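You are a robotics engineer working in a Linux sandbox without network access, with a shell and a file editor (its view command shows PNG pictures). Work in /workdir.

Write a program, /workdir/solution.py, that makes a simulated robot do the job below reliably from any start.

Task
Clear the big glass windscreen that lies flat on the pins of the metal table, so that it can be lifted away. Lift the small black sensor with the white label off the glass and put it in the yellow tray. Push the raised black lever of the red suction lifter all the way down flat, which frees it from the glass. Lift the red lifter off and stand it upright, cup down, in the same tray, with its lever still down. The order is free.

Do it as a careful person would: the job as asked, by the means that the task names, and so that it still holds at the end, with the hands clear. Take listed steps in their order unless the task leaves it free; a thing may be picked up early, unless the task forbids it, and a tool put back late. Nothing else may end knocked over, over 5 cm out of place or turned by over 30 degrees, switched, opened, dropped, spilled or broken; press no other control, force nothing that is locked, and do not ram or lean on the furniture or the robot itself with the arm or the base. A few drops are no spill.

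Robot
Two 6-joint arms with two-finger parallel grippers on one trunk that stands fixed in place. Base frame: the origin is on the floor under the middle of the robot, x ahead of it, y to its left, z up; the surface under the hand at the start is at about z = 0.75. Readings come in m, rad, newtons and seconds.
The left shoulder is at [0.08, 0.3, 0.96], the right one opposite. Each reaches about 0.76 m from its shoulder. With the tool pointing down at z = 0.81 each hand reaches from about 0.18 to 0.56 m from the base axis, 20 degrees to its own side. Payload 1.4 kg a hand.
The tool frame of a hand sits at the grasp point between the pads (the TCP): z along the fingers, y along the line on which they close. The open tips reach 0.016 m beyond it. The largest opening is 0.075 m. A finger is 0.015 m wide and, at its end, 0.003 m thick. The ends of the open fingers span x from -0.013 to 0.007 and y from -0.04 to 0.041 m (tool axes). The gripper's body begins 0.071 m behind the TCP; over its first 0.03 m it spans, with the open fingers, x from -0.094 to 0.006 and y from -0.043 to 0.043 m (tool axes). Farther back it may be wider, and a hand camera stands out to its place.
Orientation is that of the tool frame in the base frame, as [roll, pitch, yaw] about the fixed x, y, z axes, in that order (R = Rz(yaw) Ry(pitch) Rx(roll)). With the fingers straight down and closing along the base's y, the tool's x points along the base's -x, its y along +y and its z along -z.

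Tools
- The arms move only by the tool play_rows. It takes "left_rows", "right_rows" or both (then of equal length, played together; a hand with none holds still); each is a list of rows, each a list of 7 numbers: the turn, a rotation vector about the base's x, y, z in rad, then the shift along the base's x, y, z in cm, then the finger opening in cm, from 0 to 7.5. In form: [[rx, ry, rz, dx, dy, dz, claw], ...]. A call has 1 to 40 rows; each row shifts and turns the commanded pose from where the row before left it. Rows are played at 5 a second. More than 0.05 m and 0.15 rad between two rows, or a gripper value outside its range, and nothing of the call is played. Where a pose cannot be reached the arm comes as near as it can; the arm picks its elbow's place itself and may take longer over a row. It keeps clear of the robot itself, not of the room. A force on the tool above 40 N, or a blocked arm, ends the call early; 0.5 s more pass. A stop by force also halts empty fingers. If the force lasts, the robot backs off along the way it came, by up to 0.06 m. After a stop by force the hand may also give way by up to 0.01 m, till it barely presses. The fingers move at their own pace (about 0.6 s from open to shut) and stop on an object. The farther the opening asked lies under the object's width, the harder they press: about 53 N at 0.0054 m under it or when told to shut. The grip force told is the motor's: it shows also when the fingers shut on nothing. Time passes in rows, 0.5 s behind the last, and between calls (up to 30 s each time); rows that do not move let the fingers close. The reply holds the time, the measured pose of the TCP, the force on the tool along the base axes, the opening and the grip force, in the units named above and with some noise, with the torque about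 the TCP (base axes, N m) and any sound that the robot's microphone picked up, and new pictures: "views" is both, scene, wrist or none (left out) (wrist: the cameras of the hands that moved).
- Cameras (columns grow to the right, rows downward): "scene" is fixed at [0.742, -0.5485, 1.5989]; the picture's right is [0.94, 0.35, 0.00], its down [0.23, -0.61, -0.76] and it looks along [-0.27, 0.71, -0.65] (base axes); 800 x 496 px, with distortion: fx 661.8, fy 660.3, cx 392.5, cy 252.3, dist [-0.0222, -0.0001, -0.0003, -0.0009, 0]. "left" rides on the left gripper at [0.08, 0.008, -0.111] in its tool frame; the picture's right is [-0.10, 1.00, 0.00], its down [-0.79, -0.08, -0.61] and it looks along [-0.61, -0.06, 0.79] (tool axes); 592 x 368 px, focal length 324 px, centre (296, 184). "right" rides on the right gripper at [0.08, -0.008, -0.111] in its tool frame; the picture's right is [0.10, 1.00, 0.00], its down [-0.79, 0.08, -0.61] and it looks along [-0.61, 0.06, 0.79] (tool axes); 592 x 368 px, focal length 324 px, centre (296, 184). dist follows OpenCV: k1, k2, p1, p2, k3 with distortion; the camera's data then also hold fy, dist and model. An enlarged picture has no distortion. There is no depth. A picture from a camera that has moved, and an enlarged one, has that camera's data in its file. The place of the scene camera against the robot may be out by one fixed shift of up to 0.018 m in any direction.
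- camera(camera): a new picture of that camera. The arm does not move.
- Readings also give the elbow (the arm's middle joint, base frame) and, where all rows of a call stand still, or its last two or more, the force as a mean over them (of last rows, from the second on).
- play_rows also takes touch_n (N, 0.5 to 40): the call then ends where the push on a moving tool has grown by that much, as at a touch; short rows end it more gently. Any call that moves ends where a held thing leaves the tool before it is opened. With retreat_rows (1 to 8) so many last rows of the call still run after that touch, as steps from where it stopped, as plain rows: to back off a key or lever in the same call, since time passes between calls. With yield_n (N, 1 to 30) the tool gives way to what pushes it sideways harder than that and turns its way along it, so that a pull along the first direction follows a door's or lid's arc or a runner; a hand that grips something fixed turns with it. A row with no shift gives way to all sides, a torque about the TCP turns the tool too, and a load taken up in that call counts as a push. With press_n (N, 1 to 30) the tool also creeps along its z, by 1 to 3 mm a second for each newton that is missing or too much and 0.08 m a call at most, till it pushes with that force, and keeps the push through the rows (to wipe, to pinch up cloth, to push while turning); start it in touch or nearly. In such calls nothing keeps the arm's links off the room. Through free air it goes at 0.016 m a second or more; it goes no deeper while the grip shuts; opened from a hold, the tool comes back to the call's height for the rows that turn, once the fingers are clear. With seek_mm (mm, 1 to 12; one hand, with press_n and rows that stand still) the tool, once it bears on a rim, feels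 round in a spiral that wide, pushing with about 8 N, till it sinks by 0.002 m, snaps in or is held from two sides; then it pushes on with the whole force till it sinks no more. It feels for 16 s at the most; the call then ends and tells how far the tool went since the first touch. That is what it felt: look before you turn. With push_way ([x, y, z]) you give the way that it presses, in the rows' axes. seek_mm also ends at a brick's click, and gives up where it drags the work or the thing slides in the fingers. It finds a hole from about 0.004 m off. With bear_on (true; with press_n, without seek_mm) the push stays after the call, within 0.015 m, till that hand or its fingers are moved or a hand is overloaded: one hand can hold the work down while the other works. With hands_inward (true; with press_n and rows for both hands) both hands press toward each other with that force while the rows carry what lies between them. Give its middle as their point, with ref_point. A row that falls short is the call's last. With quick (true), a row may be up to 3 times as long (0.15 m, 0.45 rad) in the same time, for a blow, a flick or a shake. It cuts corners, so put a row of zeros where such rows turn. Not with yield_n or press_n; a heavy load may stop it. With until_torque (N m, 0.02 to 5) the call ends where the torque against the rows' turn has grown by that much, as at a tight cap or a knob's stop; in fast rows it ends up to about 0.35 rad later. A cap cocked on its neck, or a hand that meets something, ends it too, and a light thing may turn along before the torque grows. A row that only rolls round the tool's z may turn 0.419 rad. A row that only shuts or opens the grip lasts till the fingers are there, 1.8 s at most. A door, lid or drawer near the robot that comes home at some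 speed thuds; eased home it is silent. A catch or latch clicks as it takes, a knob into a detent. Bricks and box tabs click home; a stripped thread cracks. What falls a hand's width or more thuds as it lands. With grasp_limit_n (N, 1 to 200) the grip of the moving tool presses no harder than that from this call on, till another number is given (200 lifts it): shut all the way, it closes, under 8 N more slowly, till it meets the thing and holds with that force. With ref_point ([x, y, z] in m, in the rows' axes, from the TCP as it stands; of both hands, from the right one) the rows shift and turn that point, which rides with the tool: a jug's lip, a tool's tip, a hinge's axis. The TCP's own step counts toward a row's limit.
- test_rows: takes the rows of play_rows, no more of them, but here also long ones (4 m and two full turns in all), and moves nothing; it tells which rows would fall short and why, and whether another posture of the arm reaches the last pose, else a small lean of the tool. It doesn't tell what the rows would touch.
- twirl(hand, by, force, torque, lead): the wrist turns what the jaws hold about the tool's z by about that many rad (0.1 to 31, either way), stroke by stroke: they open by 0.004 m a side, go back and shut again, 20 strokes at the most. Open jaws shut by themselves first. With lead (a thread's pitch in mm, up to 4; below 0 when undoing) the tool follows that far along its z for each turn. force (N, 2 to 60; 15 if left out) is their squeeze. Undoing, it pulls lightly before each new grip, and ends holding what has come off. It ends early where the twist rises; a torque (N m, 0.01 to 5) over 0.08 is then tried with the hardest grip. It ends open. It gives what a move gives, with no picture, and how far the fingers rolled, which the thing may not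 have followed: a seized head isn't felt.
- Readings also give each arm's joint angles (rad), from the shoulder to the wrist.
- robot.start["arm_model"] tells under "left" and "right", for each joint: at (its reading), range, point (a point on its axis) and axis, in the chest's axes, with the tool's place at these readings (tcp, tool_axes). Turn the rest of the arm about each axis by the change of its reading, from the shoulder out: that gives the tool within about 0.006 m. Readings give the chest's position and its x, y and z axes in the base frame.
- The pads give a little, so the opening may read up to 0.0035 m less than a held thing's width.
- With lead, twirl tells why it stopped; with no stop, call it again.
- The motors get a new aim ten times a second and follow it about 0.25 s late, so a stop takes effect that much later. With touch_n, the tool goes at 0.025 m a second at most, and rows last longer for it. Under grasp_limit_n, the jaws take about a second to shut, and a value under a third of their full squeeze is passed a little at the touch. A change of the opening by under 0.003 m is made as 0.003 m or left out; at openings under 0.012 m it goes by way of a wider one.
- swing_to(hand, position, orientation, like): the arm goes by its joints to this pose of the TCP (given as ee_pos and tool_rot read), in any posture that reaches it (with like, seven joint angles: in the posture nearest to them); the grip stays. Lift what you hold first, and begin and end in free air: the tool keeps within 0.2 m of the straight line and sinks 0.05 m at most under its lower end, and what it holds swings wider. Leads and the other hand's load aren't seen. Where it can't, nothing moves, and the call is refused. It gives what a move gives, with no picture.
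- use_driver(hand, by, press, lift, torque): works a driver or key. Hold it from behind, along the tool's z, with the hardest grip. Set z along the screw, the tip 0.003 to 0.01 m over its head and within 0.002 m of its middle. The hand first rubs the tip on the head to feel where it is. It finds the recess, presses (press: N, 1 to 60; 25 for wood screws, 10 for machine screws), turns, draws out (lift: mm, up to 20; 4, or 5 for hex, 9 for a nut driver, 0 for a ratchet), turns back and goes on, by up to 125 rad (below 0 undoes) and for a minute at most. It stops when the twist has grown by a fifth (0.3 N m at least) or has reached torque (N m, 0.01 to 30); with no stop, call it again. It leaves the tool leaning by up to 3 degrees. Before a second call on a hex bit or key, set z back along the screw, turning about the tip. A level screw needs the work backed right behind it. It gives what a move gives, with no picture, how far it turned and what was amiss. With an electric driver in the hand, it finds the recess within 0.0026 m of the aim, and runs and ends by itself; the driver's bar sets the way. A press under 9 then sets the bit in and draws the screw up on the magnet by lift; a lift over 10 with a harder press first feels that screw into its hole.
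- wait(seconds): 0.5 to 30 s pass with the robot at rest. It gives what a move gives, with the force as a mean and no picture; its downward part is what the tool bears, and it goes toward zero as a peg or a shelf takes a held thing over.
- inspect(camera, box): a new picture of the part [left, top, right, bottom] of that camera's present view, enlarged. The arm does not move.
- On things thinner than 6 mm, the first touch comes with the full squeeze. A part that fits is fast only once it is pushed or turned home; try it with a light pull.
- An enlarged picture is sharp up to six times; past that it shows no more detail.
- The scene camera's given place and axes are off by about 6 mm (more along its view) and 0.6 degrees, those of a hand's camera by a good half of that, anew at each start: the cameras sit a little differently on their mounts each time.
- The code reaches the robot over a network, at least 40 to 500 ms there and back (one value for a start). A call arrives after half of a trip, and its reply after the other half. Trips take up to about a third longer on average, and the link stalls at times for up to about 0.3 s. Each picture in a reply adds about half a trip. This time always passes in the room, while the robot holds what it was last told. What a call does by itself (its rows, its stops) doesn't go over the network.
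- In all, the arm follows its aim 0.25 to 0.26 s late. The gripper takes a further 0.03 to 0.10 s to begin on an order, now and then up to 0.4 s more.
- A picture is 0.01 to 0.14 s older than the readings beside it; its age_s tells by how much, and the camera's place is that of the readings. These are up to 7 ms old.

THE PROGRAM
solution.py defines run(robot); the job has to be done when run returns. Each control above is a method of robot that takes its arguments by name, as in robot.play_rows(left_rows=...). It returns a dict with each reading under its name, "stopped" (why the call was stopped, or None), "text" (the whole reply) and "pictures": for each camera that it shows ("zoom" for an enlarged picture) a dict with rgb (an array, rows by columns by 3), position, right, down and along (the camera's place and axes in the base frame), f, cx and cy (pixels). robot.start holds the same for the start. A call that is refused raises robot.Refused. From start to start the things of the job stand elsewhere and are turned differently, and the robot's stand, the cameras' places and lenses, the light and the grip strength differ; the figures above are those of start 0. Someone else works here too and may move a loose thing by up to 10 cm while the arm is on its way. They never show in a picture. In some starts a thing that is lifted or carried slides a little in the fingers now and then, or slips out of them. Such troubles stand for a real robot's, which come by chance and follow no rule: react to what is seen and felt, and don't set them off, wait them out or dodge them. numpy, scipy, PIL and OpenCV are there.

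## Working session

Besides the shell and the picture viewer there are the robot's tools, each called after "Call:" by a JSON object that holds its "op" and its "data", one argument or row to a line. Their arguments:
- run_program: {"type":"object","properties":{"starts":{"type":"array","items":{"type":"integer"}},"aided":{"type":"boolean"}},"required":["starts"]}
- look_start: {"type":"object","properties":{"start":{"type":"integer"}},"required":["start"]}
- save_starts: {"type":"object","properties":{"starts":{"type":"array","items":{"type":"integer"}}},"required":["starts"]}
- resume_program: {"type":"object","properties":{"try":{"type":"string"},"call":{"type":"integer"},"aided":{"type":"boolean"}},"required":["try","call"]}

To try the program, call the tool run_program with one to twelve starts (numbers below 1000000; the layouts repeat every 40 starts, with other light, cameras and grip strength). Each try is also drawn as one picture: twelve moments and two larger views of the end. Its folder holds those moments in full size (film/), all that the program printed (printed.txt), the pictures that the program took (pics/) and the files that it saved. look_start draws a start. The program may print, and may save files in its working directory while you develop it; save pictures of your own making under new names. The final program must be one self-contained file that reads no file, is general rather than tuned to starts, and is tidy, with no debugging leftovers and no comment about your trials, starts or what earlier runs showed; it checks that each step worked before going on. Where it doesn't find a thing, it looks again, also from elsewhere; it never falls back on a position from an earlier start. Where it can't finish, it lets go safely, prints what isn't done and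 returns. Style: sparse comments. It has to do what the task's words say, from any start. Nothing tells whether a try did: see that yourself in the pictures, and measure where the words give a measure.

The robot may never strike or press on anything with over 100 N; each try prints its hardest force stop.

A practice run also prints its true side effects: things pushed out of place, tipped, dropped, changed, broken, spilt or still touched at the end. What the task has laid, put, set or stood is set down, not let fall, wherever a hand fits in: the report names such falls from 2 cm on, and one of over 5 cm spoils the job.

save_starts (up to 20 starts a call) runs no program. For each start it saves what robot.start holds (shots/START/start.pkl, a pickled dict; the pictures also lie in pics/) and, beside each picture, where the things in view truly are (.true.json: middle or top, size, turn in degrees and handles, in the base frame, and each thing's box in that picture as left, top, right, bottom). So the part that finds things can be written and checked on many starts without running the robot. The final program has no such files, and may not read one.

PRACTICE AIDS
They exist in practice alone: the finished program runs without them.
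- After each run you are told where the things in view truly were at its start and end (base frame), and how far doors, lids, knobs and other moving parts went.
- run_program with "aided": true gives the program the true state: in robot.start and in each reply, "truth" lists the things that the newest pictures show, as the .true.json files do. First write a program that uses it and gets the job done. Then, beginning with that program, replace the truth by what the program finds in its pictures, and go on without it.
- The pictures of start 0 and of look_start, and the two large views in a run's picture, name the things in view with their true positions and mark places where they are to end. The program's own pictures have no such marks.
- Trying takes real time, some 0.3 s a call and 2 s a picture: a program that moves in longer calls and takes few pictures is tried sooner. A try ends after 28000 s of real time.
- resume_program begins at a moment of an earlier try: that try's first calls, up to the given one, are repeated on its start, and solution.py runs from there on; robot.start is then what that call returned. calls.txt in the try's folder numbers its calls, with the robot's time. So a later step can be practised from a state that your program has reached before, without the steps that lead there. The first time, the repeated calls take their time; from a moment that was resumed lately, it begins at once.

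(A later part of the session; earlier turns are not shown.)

```bash
cd /workdir && wc -l dev/src/*.py && cat dev/build.sh && cat dev/src/1_geometry.py dev/src/2_vision.py
```

```text
  156 dev/src/1_geometry.py
  313 dev/src/2_vision.py
  200 dev/src/3_belief.py
  110 dev/src/4_room.py
  149 dev/src/5_arm.py
  302 dev/src/6_plans.py
  370 dev/src/7_job.py
 1600 total
#!/bin/sh
cd /workdir; cat dev/src/*.py > solution.py
[ "$1" = final ] || cat dev/debug.py >> solution.py
python3 -c "import solution" && wc -l solution.py
"""Clears the windscreen: the sensor and the released suction lifter go into the yellow tray."""
from collections import Counter, namedtuple
from contextlib import suppress

import cv2
import numpy as np
from scipy.ndimage import binary_fill_holes
from scipy.optimize import least_squares
from scipy.sparse.csgraph import dijkstra
from scipy.spatial.transform import Rotation

DEG = np.pi / 180
X, Y, Z = 0, 1, 2


class Setback(Exception):
    """A step did not work out."""


class NoView(Setback):
    """The hand's camera cannot be brought to see a thing."""


# ---------------------------------------------------------------- poses (4 x 4, with any leading axes)

def turn(axis, angle):
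    T = np.zeros(np.shape(angle) + (4, 4))
    i, j = (axis + 1) % 3, (axis + 2) % 3
    T[..., axis, axis] = T[..., 3, 3] = 1
    T[..., i, i] = T[..., j, j] = np.cos(angle)
    T[..., j, i] = np.sin(angle)
    T[..., i, j] = -np.sin(angle)
    return T


def shift(x=0.0, y=0.0, z=0.0):
    p = np.stack(np.broadcast_arrays(x, y, z), -1)
    T = np.tile(np.eye(4), p.shape[:-1] + (1, 1))
    T[..., :3, 3] = p
    return T


def position(T):
    return T[..., :3, 3]


def heading(T):
    return np.arctan2(T[..., 1, 0], T[..., 0, 0])


def tilt(T):
    return np.arccos(np.clip(T[..., 2, 2], -1, 1))


def inverse(T):
    return np.linalg.inv(T)


def apply(T, points):
    return points @ np.swapaxes(T[..., :3, :3], -1, -2) + T[..., None, :3, 3]


def placed(T, point, local=(0, 0, 0)):
    """T's orientation, with its point `local` at `point`."""
    offset = np.asarray(point) - (position(T) + np.einsum('...ij,...j->...i', T[..., :3, :3], local))
    return shift(*np.moveaxis(offset, -1, 0)) @ T


def twist(v):
    """The pose for [rotation vector, shift]."""
    T = shift(*np.moveaxis(v[..., 3:], -1, 0))
    T[..., :3, :3] = Rotation.from_rotvec(v[..., :3]).as_matrix()
    return T


def untwist(T):
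    return np.concatenate([Rotation.from_matrix(T[..., :3, :3]).as_rotvec(), position(T)], -1)


def pointing(azimuth, lean, roll=0.0):
    """Fingers leaning from straight down toward `azimuth`."""
    return turn(Z, azimuth) @ turn(Y, np.pi - lean) @ turn(Z, roll)


def raised(T, height):
    return shift(z=height) @ T


def line(A, B, n=12):
    s = np.linspace(0, 1, n)[:, None]
    turned = A @ twist(s * untwist(inverse(A) @ B) * [1, 1, 1, 0, 0, 0])
    return placed(turned, position(A) + s * (position(B) - position(A)))


def passing(nodes, point):
    """How closely the straight way between any two nodes passes a point."""
    ways, onward = nodes - nodes[:, None], point - nodes[:, None]
    share = np.clip((onward * ways).sum(-1) / ((ways ** 2).sum(-1) + 1e-9), 0, 1)
    return np.linalg.norm(share[..., None] * ways - onward, axis=-1)


def grid(*axes):
    return [a.ravel() for a in np.meshgrid(*axes, indexing='ij')]


# ---------------------------------------------------------------- kinematics

UPPER_ARM, FOREARM, WRIST, ELBOW_CRANK, STRAIGHTEST = 0.264, 0.25224, 0.0738, 0.2402, 0.16
JOINT_AXES = (Z, Y, Y, Y, X, Z)
JOINT_PLACES = (shift(), shift(x=0.02), shift(z=UPPER_ARM), shift(z=FOREARM), shift(z=WRIST), shift())
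TOOL = shift(0.0441, 0, 0.1667)
JOINT_LOW = np.array([-2.4, -1.4, 0.06, -1.22, -1.4, -1.87])
JOINT_HIGH = np.array([2.4, 1.95, 2.76, 1.7, 1.4, 1.87])


def forward(base, q):
    """The frames of the six joints and of the tool."""
    frames = [base]
    for k, (axis, place) in enumerate(zip(JOINT_AXES, JOINT_PLACES)):
        frames.append(frames[-1] @ place @ turn(axis, q[..., k]))
    return frames[1:] + [frames[-1] @ TOOL]


def backward(base, T):
    """Joint angles for a tool pose. The arm stretches toward a pose that is just too far; beyond that they are absurd."""
    W = inverse(base) @ T @ inverse(TOOL)
    swing = np.arctan2(W[..., 1, 3], W[..., 0, 3])
    M = turn(Z, -swing) @ W
    pitch = np.arctan2(M[..., 0, 2], M[..., 2, 2]) % (2 * np.pi)
    out, up = M[..., 0, 3] - 0.02 - WRIST * np.sin(pitch), M[..., 2, 3] - WRIST * np.cos(pitch)
    bend = (out ** 2 + up ** 2 - UPPER_ARM ** 2 - FOREARM ** 2) / (2 * UPPER_ARM * FOREARM)
    elbow = np.where(bend > 1.02, -9, np.arccos(np.clip(bend, -1, np.cos(STRAIGHTEST))))
    shoulder = np.arctan2(out, up) - np.arctan2(FOREARM * np.sin(elbow), UPPER_ARM + FOREARM * np.cos(elbow))
    yaw = -np.arcsin(np.clip(M[..., 1, 2], -1, 1))
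    return np.stack([swing, shoulder, elbow, pitch - shoulder - elbow, yaw, np.arctan2(M[..., 1, 0], M[..., 1, 1])], -1)


def leverage(frames, local):
    """Joint torques for one newton that hangs from a point of the tool."""
    point = position(frames[-1] @ shift(*local))
    return np.stack([-np.cross(F[..., :3, axis], point - position(F))[..., 2]
                     for F, axis in zip(frames, JOINT_AXES)], -1)


def slack(q):
    return np.minimum(q - JOINT_LOW, JOINT_HIGH - q).min(-1)


def joint_angles(reply, side):
    q, sign = np.array(reply[side + '_joint angles']), 1 if side == 'right' else -1
    return np.array([sign * q[0], q[1], q[3] - ELBOW_CRANK, q[4] + ELBOW_CRANK, sign * (q[5] - np.pi / 2), sign * q[6]])


def arm_base(start, side):
    points = np.array(start['arm_model'][side]['point']) + start['chest position']
    return shift(points[0, X], points[0, Y], points[1, Z])


# ---------------------------------------------------------------- the things' shapes (origin: middle of the foot)

TABLE_TOP, TRAY_FLOOR = 0.75, 0.004
TRAY_HALF, TRAY_HEIGHT, TRAY_WALL = np.array([0.1, 0.08]), 0.035, 0.004
SENSOR_HALF, SENSOR_HEIGHT, LABEL_Y, DOT_Y = np.array([0.023, 0.028]), 0.022, 0.0105, -0.013
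CUP_RADIUS, BAR_HEIGHT, BAR_RADIUS, BAR_HALF = 0.059, 0.0858, 0.0107, 0.0565
PIVOT_HEIGHT, LEVER_LENGTH, LEVER_RAISED = 0.0354, 0.072, 52 * DEG
LIFTER_SEAT, GLASS_SLOPE, GLASS_CURVE, GLASS_EDGE, TABLE_EDGE = 0.9568, 0.1, 0.13, -0.09, -0.435


def ring(radius, z, n=32):
    a = np.arange(n) * 2 * np.pi / n
    return np.c_[radius * np.cos(a), radius * np.sin(a), np.full(n, z)]


def corners(middle, half):
    return np.transpose(grid(*[(-1, 1)] * 3)) * half + middle


LIFTER_RED = [np.vstack([ring(0.058, 0.0035), ring(0.0546, 0.013), ring(0.0346, 0.0198), ring(0.012, 0.026)]),
              np.vstack([ring(BAR_RADIUS, y, 20) for y in (-BAR_HALF, BAR_HALF)])[:, [0, 2, 1]] + [0, 0, BAR_HEIGHT],
              *(corners([0, y, 0.05], [0.0079, 0.0055, 0.036]) for y in (-0.0488, 0.0488))]
LEVER = corners([-LEVER_LENGTH / 2, 0, 0], [LEVER_LENGTH / 2, 0.013, 0.003])
BODIES = dict(lifter=[*LIFTER_RED, np.vstack([ring(CUP_RADIUS + 0.002, z) for z in (0, 0.005)]),
                      LEVER * [1.15, 1.2, 2.5] + [0.007, 0, PIVOT_HEIGHT]],
              sensor=[corners([0, 0, SENSOR_HEIGHT / 2], [*SENSOR_HALF, SENSOR_HEIGHT / 2])])
TRAY_YELLOW = [np.vstack([ring(0.009, 0, 16) + c
                          for c in corners([0, 0, TRAY_HEIGHT / 2], [*TRAY_HALF - 0.009, TRAY_HEIGHT / 2])])]


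def glass_height(y):
    """Along the glass, from where the lifter first stood."""
    y = np.maximum(y, -GLASS_SLOPE / GLASS_CURVE / 2)
    return LIFTER_SEAT - GLASS_SLOPE * y - GLASS_CURVE * y ** 2


def sensor_face(x, y):
    """Brightness of the sensor's top: a white label with two words of print, a blue dot, black round them."""
    def patch(middle, half):
        return np.clip(0.5 + np.minimum(half[X] - np.abs(x - middle), half[Y] - np.abs(y - LABEL_Y)) / 0.001, 0, 1)

    dot = np.clip(0.5 + (0.007 - np.hypot(x, y - DOT_Y)) / 0.001, 0, 1)
    words = patch(-0.0075, (0.007, 0.0038)) + patch(0.0087, (0.0057, 0.0038))
    return patch(0, (0.0174, 0.0112)) - 0.4 * words + 0.32 * dot


# ---------------------------------------------------------------- pictures

CLIPPED = 243

# quality: how well a pose explains the picture; extent: whether enough of the thing shows to rule out other poses
Fit = namedtuple('Fit', 'quality extent pose left jacobian', defaults=[-1, 1, None, None, None])


def blur(image, sigma):
    return cv2.GaussianBlur(image.astype(np.float32), (0, 0), sigma)


def given_pose(picture):
    T = shift(*picture['position'])
    T[:3, :3] = Rotation.from_matrix(np.array([picture['right'], picture['down'], picture['along']]).T).as_matrix()
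    return T


class View:
    """A picture, and its camera's pose as a function of the filter's state. Points are in camera axes."""

    def __init__(self, picture, pose, free=True):
        self.rgb, self.pose, self.f = np.asarray(picture['rgb']), pose, float(picture['f'])
        self.free = np.broadcast_to(free, self.rgb.shape[:2])
        self.K = np.array([[self.f, 0, picture['cx'] - 0.5], [0, picture.get('fy', self.f), picture['cy'] - 0.5], [0, 0, 1]])
        self.dist = np.array(picture.get('dist', np.zeros(5)), float)

    def flat(self, points):
        return self.f * points[..., :2] / np.maximum(points[..., 2:], 0.01)

    def unbent(self, pixels):
        return self.f * cv2.undistortPoints(pixels.reshape(-1, 1, 2).astype(float), self.K, self.dist).reshape(-1, 2)

    def pixels(self, points):
        x, y = np.moveaxis(np.clip(self.flat(points) / self.f, -1.5, 1.5), -1, 0)
        k1, k2, p1, p2, k3 = self.dist
        r = x * x + y * y
        gain = 1 + r * (k1 + r * (k2 + r * k3)) + 2 * (p1 * y + p2 * x)
        return np.stack([x * gain + p2 * r, y * gain + p1 * r], -1) * np.diag(self.K)[:2] + self.K[:2, 2]

    def sample(self, image, points):
        return cv2.remap(image, self.pixels(points).astype(np.float32), None, cv2.INTER_LINEAR)

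    def cover(self, parts, T):
        image = np.zeros(self.rgb.shape[:2], np.uint8)
        for part in parts:
            cv2.fillConvexPoly(image, cv2.convexHull(self.pixels(apply(T, part)).round().astype(np.int32)), 1)
        return image > 0


def edge_points(mask):
    fine = cv2.resize(blur(mask, 0.7), None, fx=3, fy=3) > 0.5
    contours = [c[:, 0] for c in cv2.findContours(fine.astype(np.uint8), cv2.RETR_LIST, cv2.CHAIN_APPROX_NONE)[0]]
    points = np.vstack([c for c in contours if len(c) > 60] + [np.zeros((0, 2))]) / 3 - 1 / 3
    return points[((points > 1) & (points < np.array(mask.shape[::-1]) - 2)).all(1)]


def outside(view, parts, T, points):
    """How far picture points lie outside the outline of convex parts."""
    distances = []
    for part in parts:
        flat = view.flat(apply(T, part))
        hull = flat[cv2.convexHull(flat.astype(np.float32), returnPoints=False).ravel()]
        normals = (np.roll(hull, -1, 0) - hull)[:, ::-1] * [1, -1]
        normals /= np.linalg.norm(normals, axis=1, keepdims=True) + 1e-12
        distances.append((points @ normals.T - (hull * normals).sum(1)).max(1))
    return np.min(distances, 0)


def fit_pose(residual, T, prior, scales):
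    """Refines the pose T in camera axes. Returns it with the residuals and their Jacobian there."""
    for scale in scales:
        result = least_squares(lambda v: np.r_[residual(T @ twist(v), scale), prior(T @ twist(v))], np.zeros(6),
                               x_scale=[0.03] * 3 + [0.002] * 3, max_nfev=15, xtol=1e-4, ftol=1e-4,
                               jac=lambda v: slopes(lambda P: np.r_[residual(P, scale), prior(P)], T, v))
        T = T @ twist(result.x)
    return T, residual(T, scales[-1]), slopes(lambda P: residual(P, scales[-1]), T, np.zeros(6))


def slopes(function, T, v):
    steps = np.diag([2e-3] * 3 + [1e-4] * 3)
    here = function(T @ twist(v))
    return np.stack([(function(P) - here) / step for P, step in zip(T @ twist(v + steps), np.diag(steps))], 1)


class Coloured:
    """A thing known by the outline of its coloured parts."""
    cell, yaws, two_way, lookalikes = 0.004, np.arange(0, 180, 10) * DEG, True, [np.eye(4)]

    def evidence(self, view):
        may_hide = (view.rgb.max(2) < 70) | LIFTER.mask(view)
        return np.where(self.mask(view), 1, np.where(may_hide, 0, -0.6)).astype(np.float32)

    def match(self, plans, x, y):
        return sum(cv2.filter2D(plan, -1, kernel.astype(np.float32) / np.abs(kernel).sum())
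                   for plan, kernel in zip(plans, self.kernels(x, y))) / len(plans)

    def fit(self, view, T, prior):
        near = view.cover(self.parts, T)
        _, labels = cv2.connectedComponents(self.mask(view, near).astype(np.uint8))
        mask = self.whole(np.isin(labels, labels[near & (labels > 0)]))
        points = edge_points(mask)
        columns, rows = points.round().astype(int).T
        points = points[blur(view.free, 2)[rows, columns] > 0.95]
        length = len(points) / 3
        if length < 40:
            return Fit()
        points = view.unbent(points[::1 + len(points) // 300])
        grain = max(1.0, 0.0006 * view.f / T[2, 3])

        def residual(P, scale):
            d = outside(view, self.parts, P, points) / (scale * grain)
            return np.sign(d) * np.sqrt(np.log1p(d * d)) * np.sqrt(40 / len(d))

        T, left, jacobian = fit_pose(residual, T, prior, (25, 8, 3, 1))
        d = outside(view, self.parts, T, points) / grain
        covered = view.cover(self.parts, T) & view.free
        filled = mask[covered].sum() / max(1, (covered & (self.evidence(view) != 0)).sum())
        outline = np.mean(np.abs(d) < 1.5) * length / (self.girth * view.f / T[2, 3])
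        quality = min(filled / 0.7, 1) * (1 - 2 * np.mean(d > 3)) * min(1, 2 * np.mean(np.abs(d) < 1.5))
        return Fit(quality, min(outline / 0.6, 1), T, left, jacobian)


class Lifter(Coloured):
    name, parts, girth, layers, radius = 'lifter', LIFTER_RED, 0.55, (0.012, BAR_HEIGHT), 0.085
    marks = np.vstack([ring(0.055, 0.01, 10), [(0, y, BAR_HEIGHT) for y in (-BAR_HALF, -0.02, 0.02, BAR_HALF)]])

    def mask(self, view, near=None):
        r, g, b = np.moveaxis(blur(view.rgb, 0.7), -1, 0)
        excess = r - np.maximum(g, b)
        core = (excess > 0.42 * r) & (r > 50) | (r > CLIPPED) & (excess > np.maximum(45, 0.7 * (g - b)))
        if near is None or not (core & near).any():
            return core
        if np.median(r[core & near]) > CLIPPED:
            return (r > 200) & (r - b > 0.3 * np.median((r - b)[core & near])) & (g - b < 90)
        return (excess > 0.5 * np.median(excess[core & near])) & (excess > 0.3 * r)

    def whole(self, mask):
        return mask

    def kernels(self, x, y):
        r, along = np.hypot(x, y), np.abs(y) < BAR_HALF
        return [(r < 0.055) - 1.0 * ((r > 0.066) & (r < 0.084)),
                along * ((np.abs(x) < 0.01) - 0.4 * ((np.abs(x) > 0.016) & (np.abs(x) < 0.032)))]


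class Tray(Coloured):
    name, parts, girth, layers, radius = 'tray', TRAY_YELLOW, 0.65, (0.008, TRAY_HEIGHT), 0.16
    lookalikes = [np.eye(4), turn(Z, np.pi / 2)]
    marks = np.array([(x, y, TRAY_HEIGHT) for x in (-0.1, -0.03, 0.03, 0.1) for y in (-0.08, 0, 0.08) if y or abs(x) == 0.1])

    def mask(self, view, near=None):
        r, g, b = np.moveaxis(blur(view.rgb, 0.7), -1, 0)
        core = (b < 0.5 * g) & (g > 0.55 * r) & (g < 0.98 * r) & (r > 40) | (np.minimum(r, g) > CLIPPED) & (b < 0.7 * g)
        if near is None or not (core & near).any():
            return core
        if np.median(r[core & near]) > CLIPPED:
            return (r > 200) & (g > 0.7 * r) & (g - b > 0.35 * np.median((g - b)[core & near]))
        return core & (b < min(0.5, np.median((b / np.maximum(g, 1))[core & near]) + 0.25) * g)

    def whole(self, mask):
        return binary_fill_holes(mask)

    def kernels(self, x, y):
        beyond = np.maximum(np.abs(x) - TRAY_HALF[0], np.abs(y) - TRAY_HALF[1])
        return [(beyond < 0) - 0.3 * ((beyond > 0.02) & (beyond < 0.04))] * 2


class Sensor:
    """Known by the pattern on its top."""
    name, layers, radius = 'sensor', (SENSOR_HEIGHT,), 0.036
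    cell, yaws, two_way = 0.002, np.arange(0, 360, 12) * DEG, False
    marks, lookalikes = ring(0.027, SENSOR_HEIGHT, 8), [np.eye(4), shift(y=2 * LABEL_Y) @ turn(Z, np.pi)]

    def evidence(self, view):
        return blur(view.rgb[..., 2], 0.6)

    def match(self, plans, x, y):
        face = blur(sensor_face(x, y), 0.7)
        top = ((np.abs(x) < SENSOR_HALF[0]) & (np.abs(y) < SENSOR_HALF[1])).astype(np.float32)
        top /= top.sum()
        face = top * (face - (top * face).sum()) / np.sqrt((top * face ** 2).sum() - (top * face).sum() ** 2)
        spread = cv2.filter2D(plans[0] ** 2, -1, top) - cv2.filter2D(plans[0], -1, top) ** 2
        return cv2.filter2D(plans[0], -1, face) / np.sqrt(np.maximum(spread, 0) + 50)

    def fit(self, view, T, prior):
        x, y = np.meshgrid(np.arange(-27, 28) * 0.001, np.arange(-32, 33) * 0.001)
        points, pixel = np.dstack([x, y, np.full_like(x, SENSOR_HEIGHT)]), 1000 * T[2, 3] / view.f
        face, top = blur(sensor_face(x, y), 0.7 * pixel), (np.abs(x) < 0.0205) & (np.abs(y) < 0.0255)
        image, free = blur(view.rgb.mean(2), max(0.5, 0.4 / pixel)), blur(view.free, 2)
        weight = 10 / np.sqrt(top.sum()) * min(3, 2 / pixel)

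        def detail(values, sigma):
            """Without the slow changes that glare makes, and scaled to unit variance."""
            fine, coarse = (blur(values * shown, s) / (blur(shown, s) + 1e-6) for s in (sigma, sigma + 6))
            values = (fine - coarse)[shown].astype(float)
            return (values - values.mean()) / (values.std() + 1e-3)

        def residual(P, sigma):
            return weight * (detail(view.sample(image, apply(P, points)), sigma) - expected)

        for sigma in (3, 1.2):
            shown = top & (view.sample(free, apply(T, points)) > 0.95)
            if shown.sum() < 0.5 * top.sum():
                return Fit()
            expected = detail(face, sigma)
            T, left, jacobian = fit_pose(residual, T, prior, [sigma])
        likeness = 1 - np.mean((left / weight) ** 2) / 2
        rgb, from_dot = view.sample(view.rgb, apply(T, points)).astype(float), np.hypot(x, y - DOT_Y)
        blueness = rgb @ [-0.5, -0.5, 1] / (np.percentile(rgb[..., 2], 90) + 1)
        dot = blueness[from_dot < 0.005].mean() - blueness[(from_dot > 0.009) & (from_dot < 0.011)].mean()
        return Fit(min((likeness - 0.75) / 0.22, dot / 0.08), min(1, 1.2 * shown.sum() / top.sum()), T, left, jacobian)


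LIFTER, TRAY, SENSOR = Lifter(), Tray(), Sensor()


def search(thing, view, camera, ground, count=3):
    """The likeliest places (x, y, yaw) of a thing; ground(x, y) is its support's height, or nan where it can't be."""
    x, y = np.meshgrid(np.arange(0.05, 1.05, thing.cell), np.arange(-0.9, 0.7, thing.cell))
    z = ground(x, y)
    rows, columns = np.isfinite(z).any(1), np.isfinite(z).any(0)
    x, y, z = (a[rows][:, columns] for a in (x, y, z))
    evidence, possible = thing.evidence(view), np.isfinite(z)
    z = np.where(possible, z, np.nanmean(z))
    layers = [apply(inverse(camera), np.dstack([x, y, z + height])) for height in thing.layers]
    plans = [view.sample(evidence, layer) for layer in layers]
    shown = blur(view.sample(view.free.astype(np.float32), layers[0]), thing.radius / thing.cell / 3)
    n = int(thing.radius / thing.cell)
    u, v = np.meshgrid(*[np.arange(-n, n + 1) * thing.cell] * 2)
    scores = np.array([thing.match(plans, u * np.cos(a) + v * np.sin(a), v * np.cos(a) - u * np.sin(a))
                       for a in thing.yaws])
    best, places = np.where(possible, scores.max(0) * np.sqrt(shown), -1), []
    while len(places) < count and best.max() > (0.8 * places[0][0] if places else 0.1):
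        i = np.unravel_index(best.argmax(), best.shape)
        places.append((best[i], x[i], y[i], thing.yaws[scores[:, i[0], i[1]].argmax()]))
        best[np.hypot(x - x[i], y - y[i]) < thing.radius / 2] = -1
    return [place[1:] for place in places]


def lever_angle(view, T):
    """The angle at which the lever best explains the dark patch on the red lifter at T."""
    red = view.cover(LIFTER_RED, T)
    darkness = np.where(LIFTER.mask(view, red), -1, 1) * (red & view.free)
    angles = np.linspace(0, LEVER_RAISED, 9)
    return angles[np.argmax([darkness[view.cover([LEVER], T @ shift(z=PIVOT_HEIGHT) @ turn(Y, a))].sum() for a in angles])]


def fingertips(rgb, side):
    """The pixels of the two open fingertips, from the best match of their outline."""
    outline = np.array([[-33, 38], [-17, 18], [-3.2, 0.6], [0, 0], [2.8, 0.8], [6.6, 18], [4.5, 48]])
    light = np.log(blur(rgb.mean(2), 0.8) + 12)
    gx, gy = cv2.Sobel(light, -1, 1, 0) / 8, cv2.Sobel(light, -1, 0, 1) / 8
    roll, tips = turn(Z, -0.1 if side == 'left' else 0.1)[:2, :2], []
    for mirror, column in ((1, 175), (-1, 347)):
        points, score = (outline * [mirror, 1]) @ roll.T, 0
            length = np.linalg.norm(b - a)
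            across = np.tanh(mirror * (gx * (b - a)[1] - gy * (b - a)[0]) / length / 0.1).astype(np.float32)
            for u, v in np.linspace(a, b, 20):
                score = score + np.clip(length, 7, 20) * cv2.getRectSubPix(across, (70, 70), (column + 34.5 + u, 149.5 + v))
        score = cv2.resize(score, None, fx=5, fy=5, interpolation=cv2.INTER_CUBIC)
        v, u = np.unravel_index(score.argmax(), score.shape)
        tips.append([column + (u - 2) / 5, 115 + (v - 2) / 5])
    return np.array(tips)
```

```bash
cd /workdir && cat dev/src/3_belief.py dev/src/4_room.py dev/src/5_arm.py
```

```text
# ---------------------------------------------------------------- what is known of the robot and the things

SIDES = ('left', 'right')
HAND_WEIGHT, HAND_MIDDLE = 11.0, (-0.044, 0, -0.105)
FLEX = np.array([0, 0, 0, 0.014, 0.024, 0])
UNSEEN = np.array([0.5 * DEG, 0.5 * DEG, 0.4, 0.06, 0.06, 0.001])
ASKEW, ADRIFT = 7 * DEG, np.array([0.3, 0.3, 0.4, 0.06, 0.06, 0.03])


def merit(fit):
    return fit.quality * fit.extent


class Belief:
    """A Kalman filter over the errors of the arms and cameras and the poses of the things."""

    def __init__(self, start):
        arm = np.r_[np.array([1, 1.2, 1.6, 4.5, 2.2, 2.6]) * DEG, [0.03] * 3, [0.45 * DEG] * 3, [0.0035] * 3]
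        spreads = dict(left=arm, right=arm, scene=np.r_[[0.6 * DEG] * 3, [0.014] * 3],
                       station=UNSEEN, lifter=UNSEEN, sensor=UNSEEN, tray=UNSEEN)
        ends = np.cumsum([len(s) for s in spreads.values()])
        self.part = {name: slice(end - len(s), end) for (name, s), end in zip(spreads.items(), ends)}
        self.x = np.zeros(ends[-1])
        self.P = np.diag(np.concatenate(list(spreads.values())) ** 2)
        self.anchor, self.base, self.mount, self.last_view = {}, {}, {}, {}
        for side in SIDES:
            q = self.last_view[side] = joint_angles(start, side)
            self.base[side] = arm_base(start, side)
            read = forward(self.base[side], q)[-1]
            self.mount[side] = inverse(read) @ given_pose(start['pictures'][side])
            self.absorb(lambda x: (position(self.frames(side, q, x=x)[-1]) - position(read)) / 0.005)
            self.absorb_fingertips(side, start)

    def droop(self, side, q, load):
        frames = forward(self.base[side], q)
        return FLEX * (HAND_WEIGHT * leverage(frames, HAND_MIDDLE) + load * leverage(frames, (0, 0, 0)))

    def frames(self, side, q, load=0.0, x=None):
        """Where the links truly are at the readings q."""
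        error = (self.x if x is None else x)[..., self.part[side]]
        base = shift(*np.moveaxis(error[..., 6:9], -1, 0)) @ self.base[side]
        return forward(base, q + error[..., :6] + self.droop(side, q, load))

    def readings(self, side, T, load=0.0):
        """The joint readings at which the tool truly has the pose T."""
        error = self.x[self.part[side]]
        q = backward(shift(*error[6:9]) @ self.base[side], T) - error[:6]
        return q - self.droop(side, q, load)

    def wrist_error(self, side):
        return self.x[self.part[side]][3]

    def camera(self, side, x=None):
        """A hand's camera in its tool frame."""
        return self.mount[side] @ twist((self.x if x is None else x)[..., self.part[side]][..., 9:])

    def scene_view(self, picture):
        return View(picture, lambda x: given_pose(picture) @ twist(x[..., self.part['scene']]))

    def hand_view(self, side, picture, q, load, free):
        joints = np.arange(6) + self.part[side].start
        self.P[joints, joints] += (0.12 * DEG) ** 2 * min(1, np.abs(q - self.last_view[side]).max())
        self.last_view[side] = q
        return View(picture, lambda x: self.frames(side, q, load, x)[-1] @ self.camera(side, x), free)

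    def pose(self, name, x=None):
        v = (self.x if x is None else x)[..., self.part[name]]
        return placed(twist(v) @ self.anchor[name], position(self.anchor[name]) + v[..., 3:])

    def put(self, name, T, spread=UNSEEN):
        part = self.part[name]
        self.anchor[name], self.x[part] = T, 0
        self.P[part, :] = self.P[:, part] = 0
        self.P[part, part] = np.diag(spread ** 2)

    def copy(self, name, to):
        new, old = self.part[to], self.part[name]
        self.anchor[to], self.x[new] = self.anchor[name], self.x[old]
        self.P[new, :] = self.P[old, :]
        self.P[:, new] = self.P[:, old]

    def linear(self, function, x):
        values = function(np.vstack([x, x + 1e-5 * np.eye(len(x))]))
        return values[0], (values[1:] - values[0]).T / 1e-5

    def absorb(self, residual, gate=np.inf):
        """Takes in a measurement whose residuals have unit variance, unless it is too surprising."""
        x = self.x
        for _ in range(3):
            value, H = self.linear(residual, x)
            value = value + H @ (self.x - x)
            weight = inverse(H @ self.P @ H.T + np.eye(len(value)))
            x = self.x - self.P @ H.T @ weight @ value
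        if value @ weight @ value > gate:
            return False
        self.x, self.P = x, self.P - self.P @ H.T @ weight @ H @ self.P
        return True

    def absorb_fingertips(self, side, reply):
        view, half = View(reply['pictures'][side], None), reply[side + '_gripper_width'] / 2 + 0.0015
        tips, seen = np.array([[0.0055, -half, 0.0155], [0.0055, half, 0.0155]]), fingertips(view.rgb, side)
        self.absorb(lambda x: (view.pixels(apply(inverse(self.camera(side, x)), tips)) - seen).reshape(len(x), 4), 25)

    # ------------------------------------------------------------ supports

    def station(self):
        """The frame of the fixture: under the lifter's first place, x leading across the glass."""
        T = self.pose('station')
        return shift(*position(T)[:2]) @ turn(Z, heading(T))

    def ground(self, support, x, y):
        if 'station' not in self.anchor:
            return np.where(np.hypot(x, y) > 0.35, LIFTER_SEAT, np.nan)
        across, along, _ = np.moveaxis(apply(inverse(self.station()), np.stack([x, y, 0 * x], -1)), -1, 0)
        if support == 'glass':
            return np.where((across > GLASS_EDGE - 0.02) & (across < 0.3) & (np.abs(along + 0.1) < 0.45),
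                            glass_height(along), np.nan)
        return np.where((across > TABLE_EDGE - 0.04) & (across < 0) & (np.abs(along) < 0.5), TABLE_TOP, np.nan)

    def over_tray(self, T):
        return 'tray' in self.anchor and (np.abs(position(inverse(self.pose('tray')) @ T)[:2]) < TRAY_HALF - 0.02).all()

    def support(self, name):
        if name not in self.anchor:
            return None
        T = self.pose(name)
        return 'glass' if T[Z, 3] > 0.88 else 'tray' if name != 'tray' and self.over_tray(T) else 'table'

    def stowed(self, name):
        return self.support(name) == 'tray' and tilt(self.pose(name)) < ASKEW

    def resting(self, thing, support, x, y, yaw):
        if support != 'glass':
            return shift(x, y, TABLE_TOP + TRAY_FLOOR * (thing is not TRAY and self.over_tray(shift(x, y)))) @ turn(Z, yaw)
        station = self.station() if 'station' in self.anchor else shift(x, y) @ turn(Z, yaw)
        across, along, _ = position(inverse(station) @ shift(x, y))
        slope = (glass_height(along + 0.001) - glass_height(along)) / 0.001
        return station @ shift(across, along, glass_height(along)) @ turn(X, slope) @ turn(Z, yaw - heading(station))

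    # ------------------------------------------------------------ sightings

    def fit(self, thing, view, T):
        """Fits the thing in the view, starting from its resting pose T."""
        seen = inverse(view.pose(self.x)) @ T
        _, H = self.linear(lambda x: untwist(inverse(seen) @ inverse(view.pose(x)) @ T), self.x)
        weights = inverse(np.linalg.cholesky(H @ self.P @ H.T + np.diag((UNSEEN * [2, 2, 1, 1, 1, 3]) ** 2)))
        return thing.fit(view, seen, lambda P: weights @ untwist(inverse(seen) @ P)) if seen[Z, 3] > 0.03 else Fit()

    def candidates(self, thing, view):
        """Resting poses, anywhere, at which the view may show the thing."""
        for support in ('table',) if thing is TRAY else ('glass', 'table') if thing.name in self.anchor else ('glass',):
            for x, y, yaw in search(thing, view, view.pose(self.x), lambda x, y: self.ground(support, x, y)):
                if thing.two_way:
                    expected = heading(self.pose(thing.name)) if thing.name in self.anchor else np.arctan2(y, x)
                    yaw += np.pi * np.round((expected - yaw) / np.pi)
                yield from (self.resting(thing, support, x, y, yaw) @ other for other in thing.lookalikes)

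    def sight(self, thing, view, roam=True):
        """Takes in where the view shows the thing: at its last place or, with roam, anywhere. Returns whether it does."""
        fit = self.fit(thing, view, self.pose(thing.name)) if thing.name in self.anchor else Fit()
        if roam and merit(fit) < 0.8:
            best = max((self.fit(thing, view, T) for T in self.candidates(thing, view)), key=merit, default=fit)
            fit = best if merit(best) > max(0.7, merit(fit) + 0.1) else fit
        if fit.quality < 0.55 or fit.extent < 0.2:
            return False
        Q, U = np.linalg.qr(fit.jacobian)
        floor = np.diag(np.r_[[0.3 * DEG] * 3, [0.0005 + 0.002 * fit.pose[Z, 3]] * 3] ** 2)
        whiten = inverse(np.linalg.cholesky(np.eye(6) + U @ floor @ U.T))

        def residual(x):
            return (untwist(inverse(view.pose(x) @ fit.pose) @ self.pose(thing.name, x)) @ U.T + Q.T @ fit.left) @ whiten.T

        if thing.name in self.anchor and self.absorb(residual, gate=30):
            return True
        if not roam or merit(fit) < 0.7:
            return False
        T = view.pose(self.x) @ fit.pose
        rest = self.resting(thing, 'glass' if T[Z, 3] > 0.88 else 'table', *position(T)[:2], heading(T))
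        contents = {name: inverse(self.pose('tray')) @ self.pose(name) for name in BODIES
                    if thing is TRAY and self.support(name) == 'tray'}
        self.put(thing.name, *((rest, UNSEEN) if tilt(inverse(rest) @ T) < ASKEW else (T, ADRIFT)))
        self.absorb(residual)
        for name, relative in contents.items():
            self.put(name, self.pose('tray') @ relative)
        if 'station' not in self.anchor and thing is LIFTER:
            self.copy('lifter', 'station')
        return True

    def hold(self, picture, side, hold):
        """The hold on the lifter, as the hand's camera shows it."""
        view, spread, fits = View(picture, None), np.r_[np.array([3, 8, 3]) * DEG, 0.008, 0.012, 0.008], []
        for slid in (0, -0.015, 0.015, -0.03, 0.03):
            expected = inverse(shift(y=slid) @ hold @ self.camera(side))
            fits.append(LIFTER.fit(view, expected, lambda P: untwist(inverse(expected) @ P) / spread))
            if merit(fits[-1]) > 0.9:
                break
        best = max(fits, key=merit)
        return inverse(self.camera(side) @ best.pose) if merit(best) > 0.5 else hold


# ---------------------------------------------------------------- clearance

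def strand(points, radius, spacing=0.012):
    """Spheres (x, y, z, radius) along a polyline."""
    points = np.array(points, float)
    runs = [np.linspace(a, b, 2 + int(np.linalg.norm(b - a) / spacing))[1:] for a, b in zip(points, points[1:])]
    points = np.vstack([points[:1]] + runs)
    return np.c_[points, np.full(len(points), radius)]


def finger(sign, opening):
    y = opening / 2
    edges = [[(0.0055, y, 0.0155), (0.0055, y, -0.071)],
             [(0.0055, y + 0.003, 0.0155), (0.0055, y + 0.009, -0.02), (0.0055, y + 0.021, -0.06)],
             [(-0.004, y + 0.002, 0.0155), (-0.014, y + 0.005, 0), (-0.04, y + 0.013, -0.03), (-0.09, y + 0.02, -0.06)]]
    return np.vstack([strand(edge, 0, 0.016) for edge in edges]) * [1, sign, 1, 1]


def hand_spheres(opening, camera):
    housing = position(camera @ shift(z=-0.013))
    palm = [(0, -0.036, -0.08), (0, 0.036, -0.08), (-0.088, 0.036, -0.08), (-0.088, -0.036, -0.08), (0, -0.036, -0.08)]
    return np.vstack([finger(-1, opening), finger(1, opening), strand(palm, 0.008, 0.025),
                      strand([(-0.044, 0, -0.125), (-0.044, 0, -0.175)], 0.038, 0.03),
                      strand([(-0.02, 0, -0.125), housing], 0.006, 0.02), [[*housing, 0.016]]])


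SHELF_EDGE = 0.156
LINK_SPHERES = {1: strand([(0, 0, 0), (0, 0, UPPER_ARM)], 0.045, 0.06),
                2: strand([(-0.03, 0, 0), (-0.05, 0, 0.06), (0, 0, FOREARM)], 0.04, 0.05),
                3: np.array([[-0.03, 0, 0.04, 0.04]]),
                4: np.array([[-0.05, 0, 0, 0.04]])}
LIFTER_SPHERES = np.c_[np.vstack([ring(CUP_RADIUS, 0, 28), ring(0.03, 0, 6),
                                  [(-LEVER_LENGTH, y, PIVOT_HEIGHT - 0.003) for y in (-0.013, 0.013)]]), np.zeros(36)]
SENSOR_SPHERES = np.vstack([strand([(*(SENSOR_HALF - 0.004) * (x, y), z)
                                    for x, y in ((-1, -1), (1, -1), (1, 1), (-1, 1), (-1, -1))], 0, 0.015)
                            for z in (0, SENSOR_HEIGHT)])


def spheres_at(T, spheres):
    points = apply(T, spheres[:, :3])
    return np.concatenate([points, np.broadcast_to(spheres[:, 3:], points.shape[:-1] + (1,))], -1)


def block(frame, x, y, z, rounding=0.0):
    """An upright block between the given bounds in a frame."""
    bounds = np.array([x, y, z], float)
    return inverse(frame @ shift(*bounds.mean(1))), (bounds[:, 1] - bounds[:, 0]) / 2, rounding


def post(frame, x, y, radius, z):
    return block(frame, (x - radius, x + radius), (y - radius, y + radius), z, radius)


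def distances(blocks, points):
    """From each point to the nearest block; negative inside."""
    nearest = np.full(points.shape[:-1], np.inf)
    for T, half, rounding in blocks:
        x, y, z = np.moveaxis(np.abs(points @ T[:3, :3].T + T[:3, 3]) - half + [rounding, rounding, 0], -1, 0)
        flat = np.hypot(np.maximum(x, 0), np.maximum(y, 0)) + np.minimum(np.maximum(x, y), 0) - rounding
        nearest = np.minimum(nearest, np.hypot(np.maximum(flat, 0), np.maximum(z, 0)) + np.minimum(np.maximum(flat, z), 0))
    return nearest


def gap(blocks, spheres):
    return (distances(blocks, spheres[..., :3]) - spheres[..., 3]).min(-1)


def fixture_blocks(station):
    blocks = [block(station, (TABLE_EDGE, 1), (-1.5, 0.6), (0.6, TABLE_TOP)),
              block(station, (-0.04, 1), (-1.5, 0.3), (TABLE_TOP, 0.92)),
              block(station, (-0.149, -0.103), (-0.75, -0.215), (TABLE_TOP, 0.808)),
              block(station, (-0.16, -0.09), (0.16, 0.21), (TABLE_TOP, 1.005)),
              *(post(station, -0.126, y, 0.031, (0.8, 1.0)) for y in (-0.291, -0.661))]
    bounds = (0.32, 0.08, -0.1, -0.24, -0.4, -1.2)
    for high, low in zip(bounds, bounds[1:]):
        rise = glass_height(high) - glass_height(low)
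        pane = station @ shift(0, low, glass_height(low) + 0.0005) @ turn(X, rise / (high - low))
        blocks.append(block(pane, (GLASS_EDGE, 1), (0, high - low), (-0.015, 0)))
    return blocks


def trunk_blocks():
    return [block(np.eye(4), (-0.1, SHELF_EDGE), (-0.43, 0.43), (0.8, 0.85)), post(np.eye(4), -0.03, 0, 0.04, (0.85, 2))]


def arm_blocks(frames):
    return [post(frames[1], 0, 0, 0.05, (-0.12, UPPER_ARM + 0.04)), post(frames[2], -0.02, 0, 0.07, (0, FOREARM + 0.06)),
            block(frames[-1], (-0.13, 0.1), (-0.06, 0.06), (-0.25, 0.016))]


def tray_blocks(T):
    (x, y), z = TRAY_HALF, (-0.02, TRAY_HEIGHT)
    return [block(T @ turn(Z, a), *sides, z) for a in (0, np.pi)
            for sides in (((x - TRAY_WALL, x), (-y, y)), ((-x, x), (y - TRAY_WALL, y)))]


def sensor_blocks(T):
    return [block(T, SENSOR_HALF[0] * np.array([-1, 1]), SENSOR_HALF[1] * np.array([-1, 1]), (-0.02, SENSOR_HEIGHT), 0.004)]


def lifter_blocks(T):
    return [post(T, 0, 0, CUP_RADIUS, (-0.02, 0.016)), post(T, 0, 0, 0.035, (0, 0.024)),
            post(T @ shift(z=BAR_HEIGHT) @ turn(X, np.pi / 2), 0, 0, BAR_RADIUS, (-BAR_HALF, BAR_HALF)),
            *(post(T, 0, y, 0.009, (0, BAR_HEIGHT)) for y in (-0.0488, 0.0488))]


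def lever_blocks(T, angle):
    return [block(T @ shift(z=PIVOT_HEIGHT) @ turn(Y, angle), (-LEVER_LENGTH, 0), (-0.013, 0.013), (-0.03, 0.003))]


# ---------------------------------------------------------------- one soft arm

STIFFNESS = np.array([80, 80, 80, 12, 10, 10.0])
FRICTION = np.array([0.22, 0.6, 0.35, 0.38, 0.2, 0.28]) * DEG
OPEN = 0.075
PARKED = dict(left=np.array([0.9, -0.5, 1.9, 0.45, 0, 0]), right=np.array([-0.9, -0.5, 1.9, 0.45, 0, 0]))


class Arm:
    def __init__(self, robot, side, belief):
        self.robot, self.side, self.belief = robot, side, belief
        self.base = belief.base[side]
        self.note(robot.start)
        self.goal, self.aim = self.q.copy(), self.q.copy()
        self.way, self.trim = np.zeros(6), np.zeros(6)
        self.claw, self.load = OPEN, 0.0
        self.held, self.hold = None, np.eye(4)
        self.lens = View(robot.start['pictures'][side], None)

    def state(self):
        """The opening of the fingers, and their cargo."""
        return (self.width, (self.held, self.hold)) if self.held else (self.claw, None)

    def emptied(self):
        return bool(self.held) and self.width < 0.012

    def unhidden(self):
        """The part of the camera's picture that the fingers and their cargo leave free."""
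        parts = [finger(sign, self.state()[0])[:, :3] for sign in (-1, 1)]
        if self.held:
            parts += [apply(inverse(self.hold), part) for part in BODIES[self.held]]
        return ~self.lens.cover(parts, inverse(self.belief.camera(self.side)))

    def note(self, reply):
        self.q = joint_angles(reply, self.side)
        self.width = reply[self.side + '_gripper_width']

    def tool(self, q=None):
        return self.belief.frames(self.side, self.q if q is None else q, self.load)[-1]

    def solve(self, T):
        return self.belief.readings(self.side, T, self.load)

    def reach(self, T):
        q = self.solve(T)
        if slack(q).min() < 0:
            raise Setback(f'the {self.side} arm cannot reach that')
        return q

    def aims(self, path, force=(0, 0, 0)):
        """Commands that make up for the load and for the force that the fingers are to exert."""
        frames = forward(self.base, path)
        torque = -self.load * leverage(frames, (0, 0, 0))
        for k, (F, axis) in enumerate(zip(frames, JOINT_AXES)):
            torque[:, k] += (np.cross(F[:, :3, axis], position(frames[-1]) - position(F)) * force).sum(-1)
        return path + torque / STIFFNESS + self.trim

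    def swing(self, aim):
        T = forward(self.base, aim)[-1]
        reply = self.robot.swing_to(hand=self.side, position=position(T).tolist(),
                                    orientation=Rotation.from_matrix(T[:3, :3]).as_euler('xyz').tolist())
        self.aim = aim
        return reply

    def anchor(self, aim):
        """Rows are steps from the commanded pose; this pins that pose down."""
        with suppress(self.robot.Refused):
            self.note(self.swing(aim))

    def check(self, reply):
        self.note(reply)
        if reply['stopped']:
            self.goal, self.aim = self.q.copy(), self.q.copy()
            self.anchor(self.aims(self.q[None])[0] if self.load and not self.emptied() else self.aim)
            raise Setback(f'the {self.side} arm was stopped ({reply["stopped"]})')

    def play(self, aims, rest):
        aims = np.vstack([self.aim, aims])
        T = forward(self.base, aims)[-1]
        parts = 1 + np.maximum(np.linalg.norm(np.diff(position(T), axis=0), axis=1) // 0.045,
                               np.abs(np.diff(aims, axis=0)).sum(1) // 0.145).astype(int)
        aims = np.vstack([aims[:1]] + [np.linspace(a, b, n + 1)[1:] for a, b, n in zip(aims, aims[1:], parts)])
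        T = forward(self.base, np.vstack([aims] + [aims[-1]] * rest))[-1]
        rows = np.c_[untwist(T[1:] @ inverse(T[:-1]))[:, :3], 100 * np.diff(position(T), axis=0),
                     np.full(len(T) - 1, 100 * self.claw)]
        for batch in np.array_split(rows, 1 + (len(rows) - 1) // 40):
            self.check(self.robot.play_rows(**{self.side + '_rows': batch.tolist()}))
        self.aim = aims[-1]

    def hop(self, aims):
        """Rows take the sag of a loaded wrist for a blockage and then let it sink; short swings do not."""
        for aim in aims[::-2][::-1]:
            try:
                self.check(self.swing(aim))
            except self.robot.Refused:
                self.play(aim[None], 0)
        self.check(self.robot.wait(seconds=0.6))

    def send(self, aims, rest=1):
        aims = np.clip(aims, JOINT_LOW - 0.03, JOINT_HIGH + 0.03)
        if self.load:
            self.hop(aims)
        else:
            self.play(aims, rest)
        if self.emptied():
            raise Setback(f'the {self.held} slipped out of the fingers')

    def follow(self, path, pace=0.035, force=(0, 0, 0), rest=1):
        """Runs smoothly through joint readings, at about `pace` metres a row."""
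        path = np.vstack([self.goal, path])
        steps = np.linalg.norm(np.diff(position(forward(self.base, path)[-1]), axis=0), axis=1)
        along = np.r_[0, np.cumsum(np.maximum(steps, 0.3 * np.abs(np.diff(path, axis=0)).max(1)) + 1e-9)]
        speed = np.ones(int(along[-1] / pace) + 3)
        speed[0], speed[-2:] = 0.5, (0.6, 0.25)
        marks = np.r_[0, np.cumsum(speed)] * along[-1] / speed.sum()
        path = np.stack([np.interp(marks, along, joint) for joint in path.T], 1)
        ways = []
        for step in np.diff(path, axis=0):
            self.way = np.clip(self.way + step / 0.002, -1, 1)
            ways.append(self.way)
        self.goal = path[-1]
        self.send(self.aims(path[1:], force) + FRICTION * ways, rest)

    def miss(self):
        return position(self.tool()) - position(self.tool(self.goal))

    def settle(self, within=0.002, tries=4):
        for _ in range(tries):
            if np.linalg.norm(self.miss()) < within:
                break
            error = self.goal - self.q
            way = np.where(np.abs(error) > 0.0015, np.sign(error), self.way)
            self.trim = np.clip(self.trim + np.where(way * self.way > 0, 0.9, 0.3) * error, -0.07, 0.07)
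            self.way = way
            self.send(np.linspace(self.aim, self.aims(self.goal[None])[0] + FRICTION * way, 4)[1:])

    def slide(self, *poses, pace=0.012, force=(0, 0, 0)):
        """Moves the tool straight from pose to pose."""
        lines = [line(A, B)[1:] for A, B in zip([self.tool(self.goal), *poses], poses)]
        self.follow(self.reach(np.vstack(lines)), pace, force)

    def grip(self, claw):
        self.claw = claw
        self.send(self.aim[None], rest=3)

    def forget_cargo(self):
        self.held, self.hold, self.load = None, np.eye(4), 0.0
```

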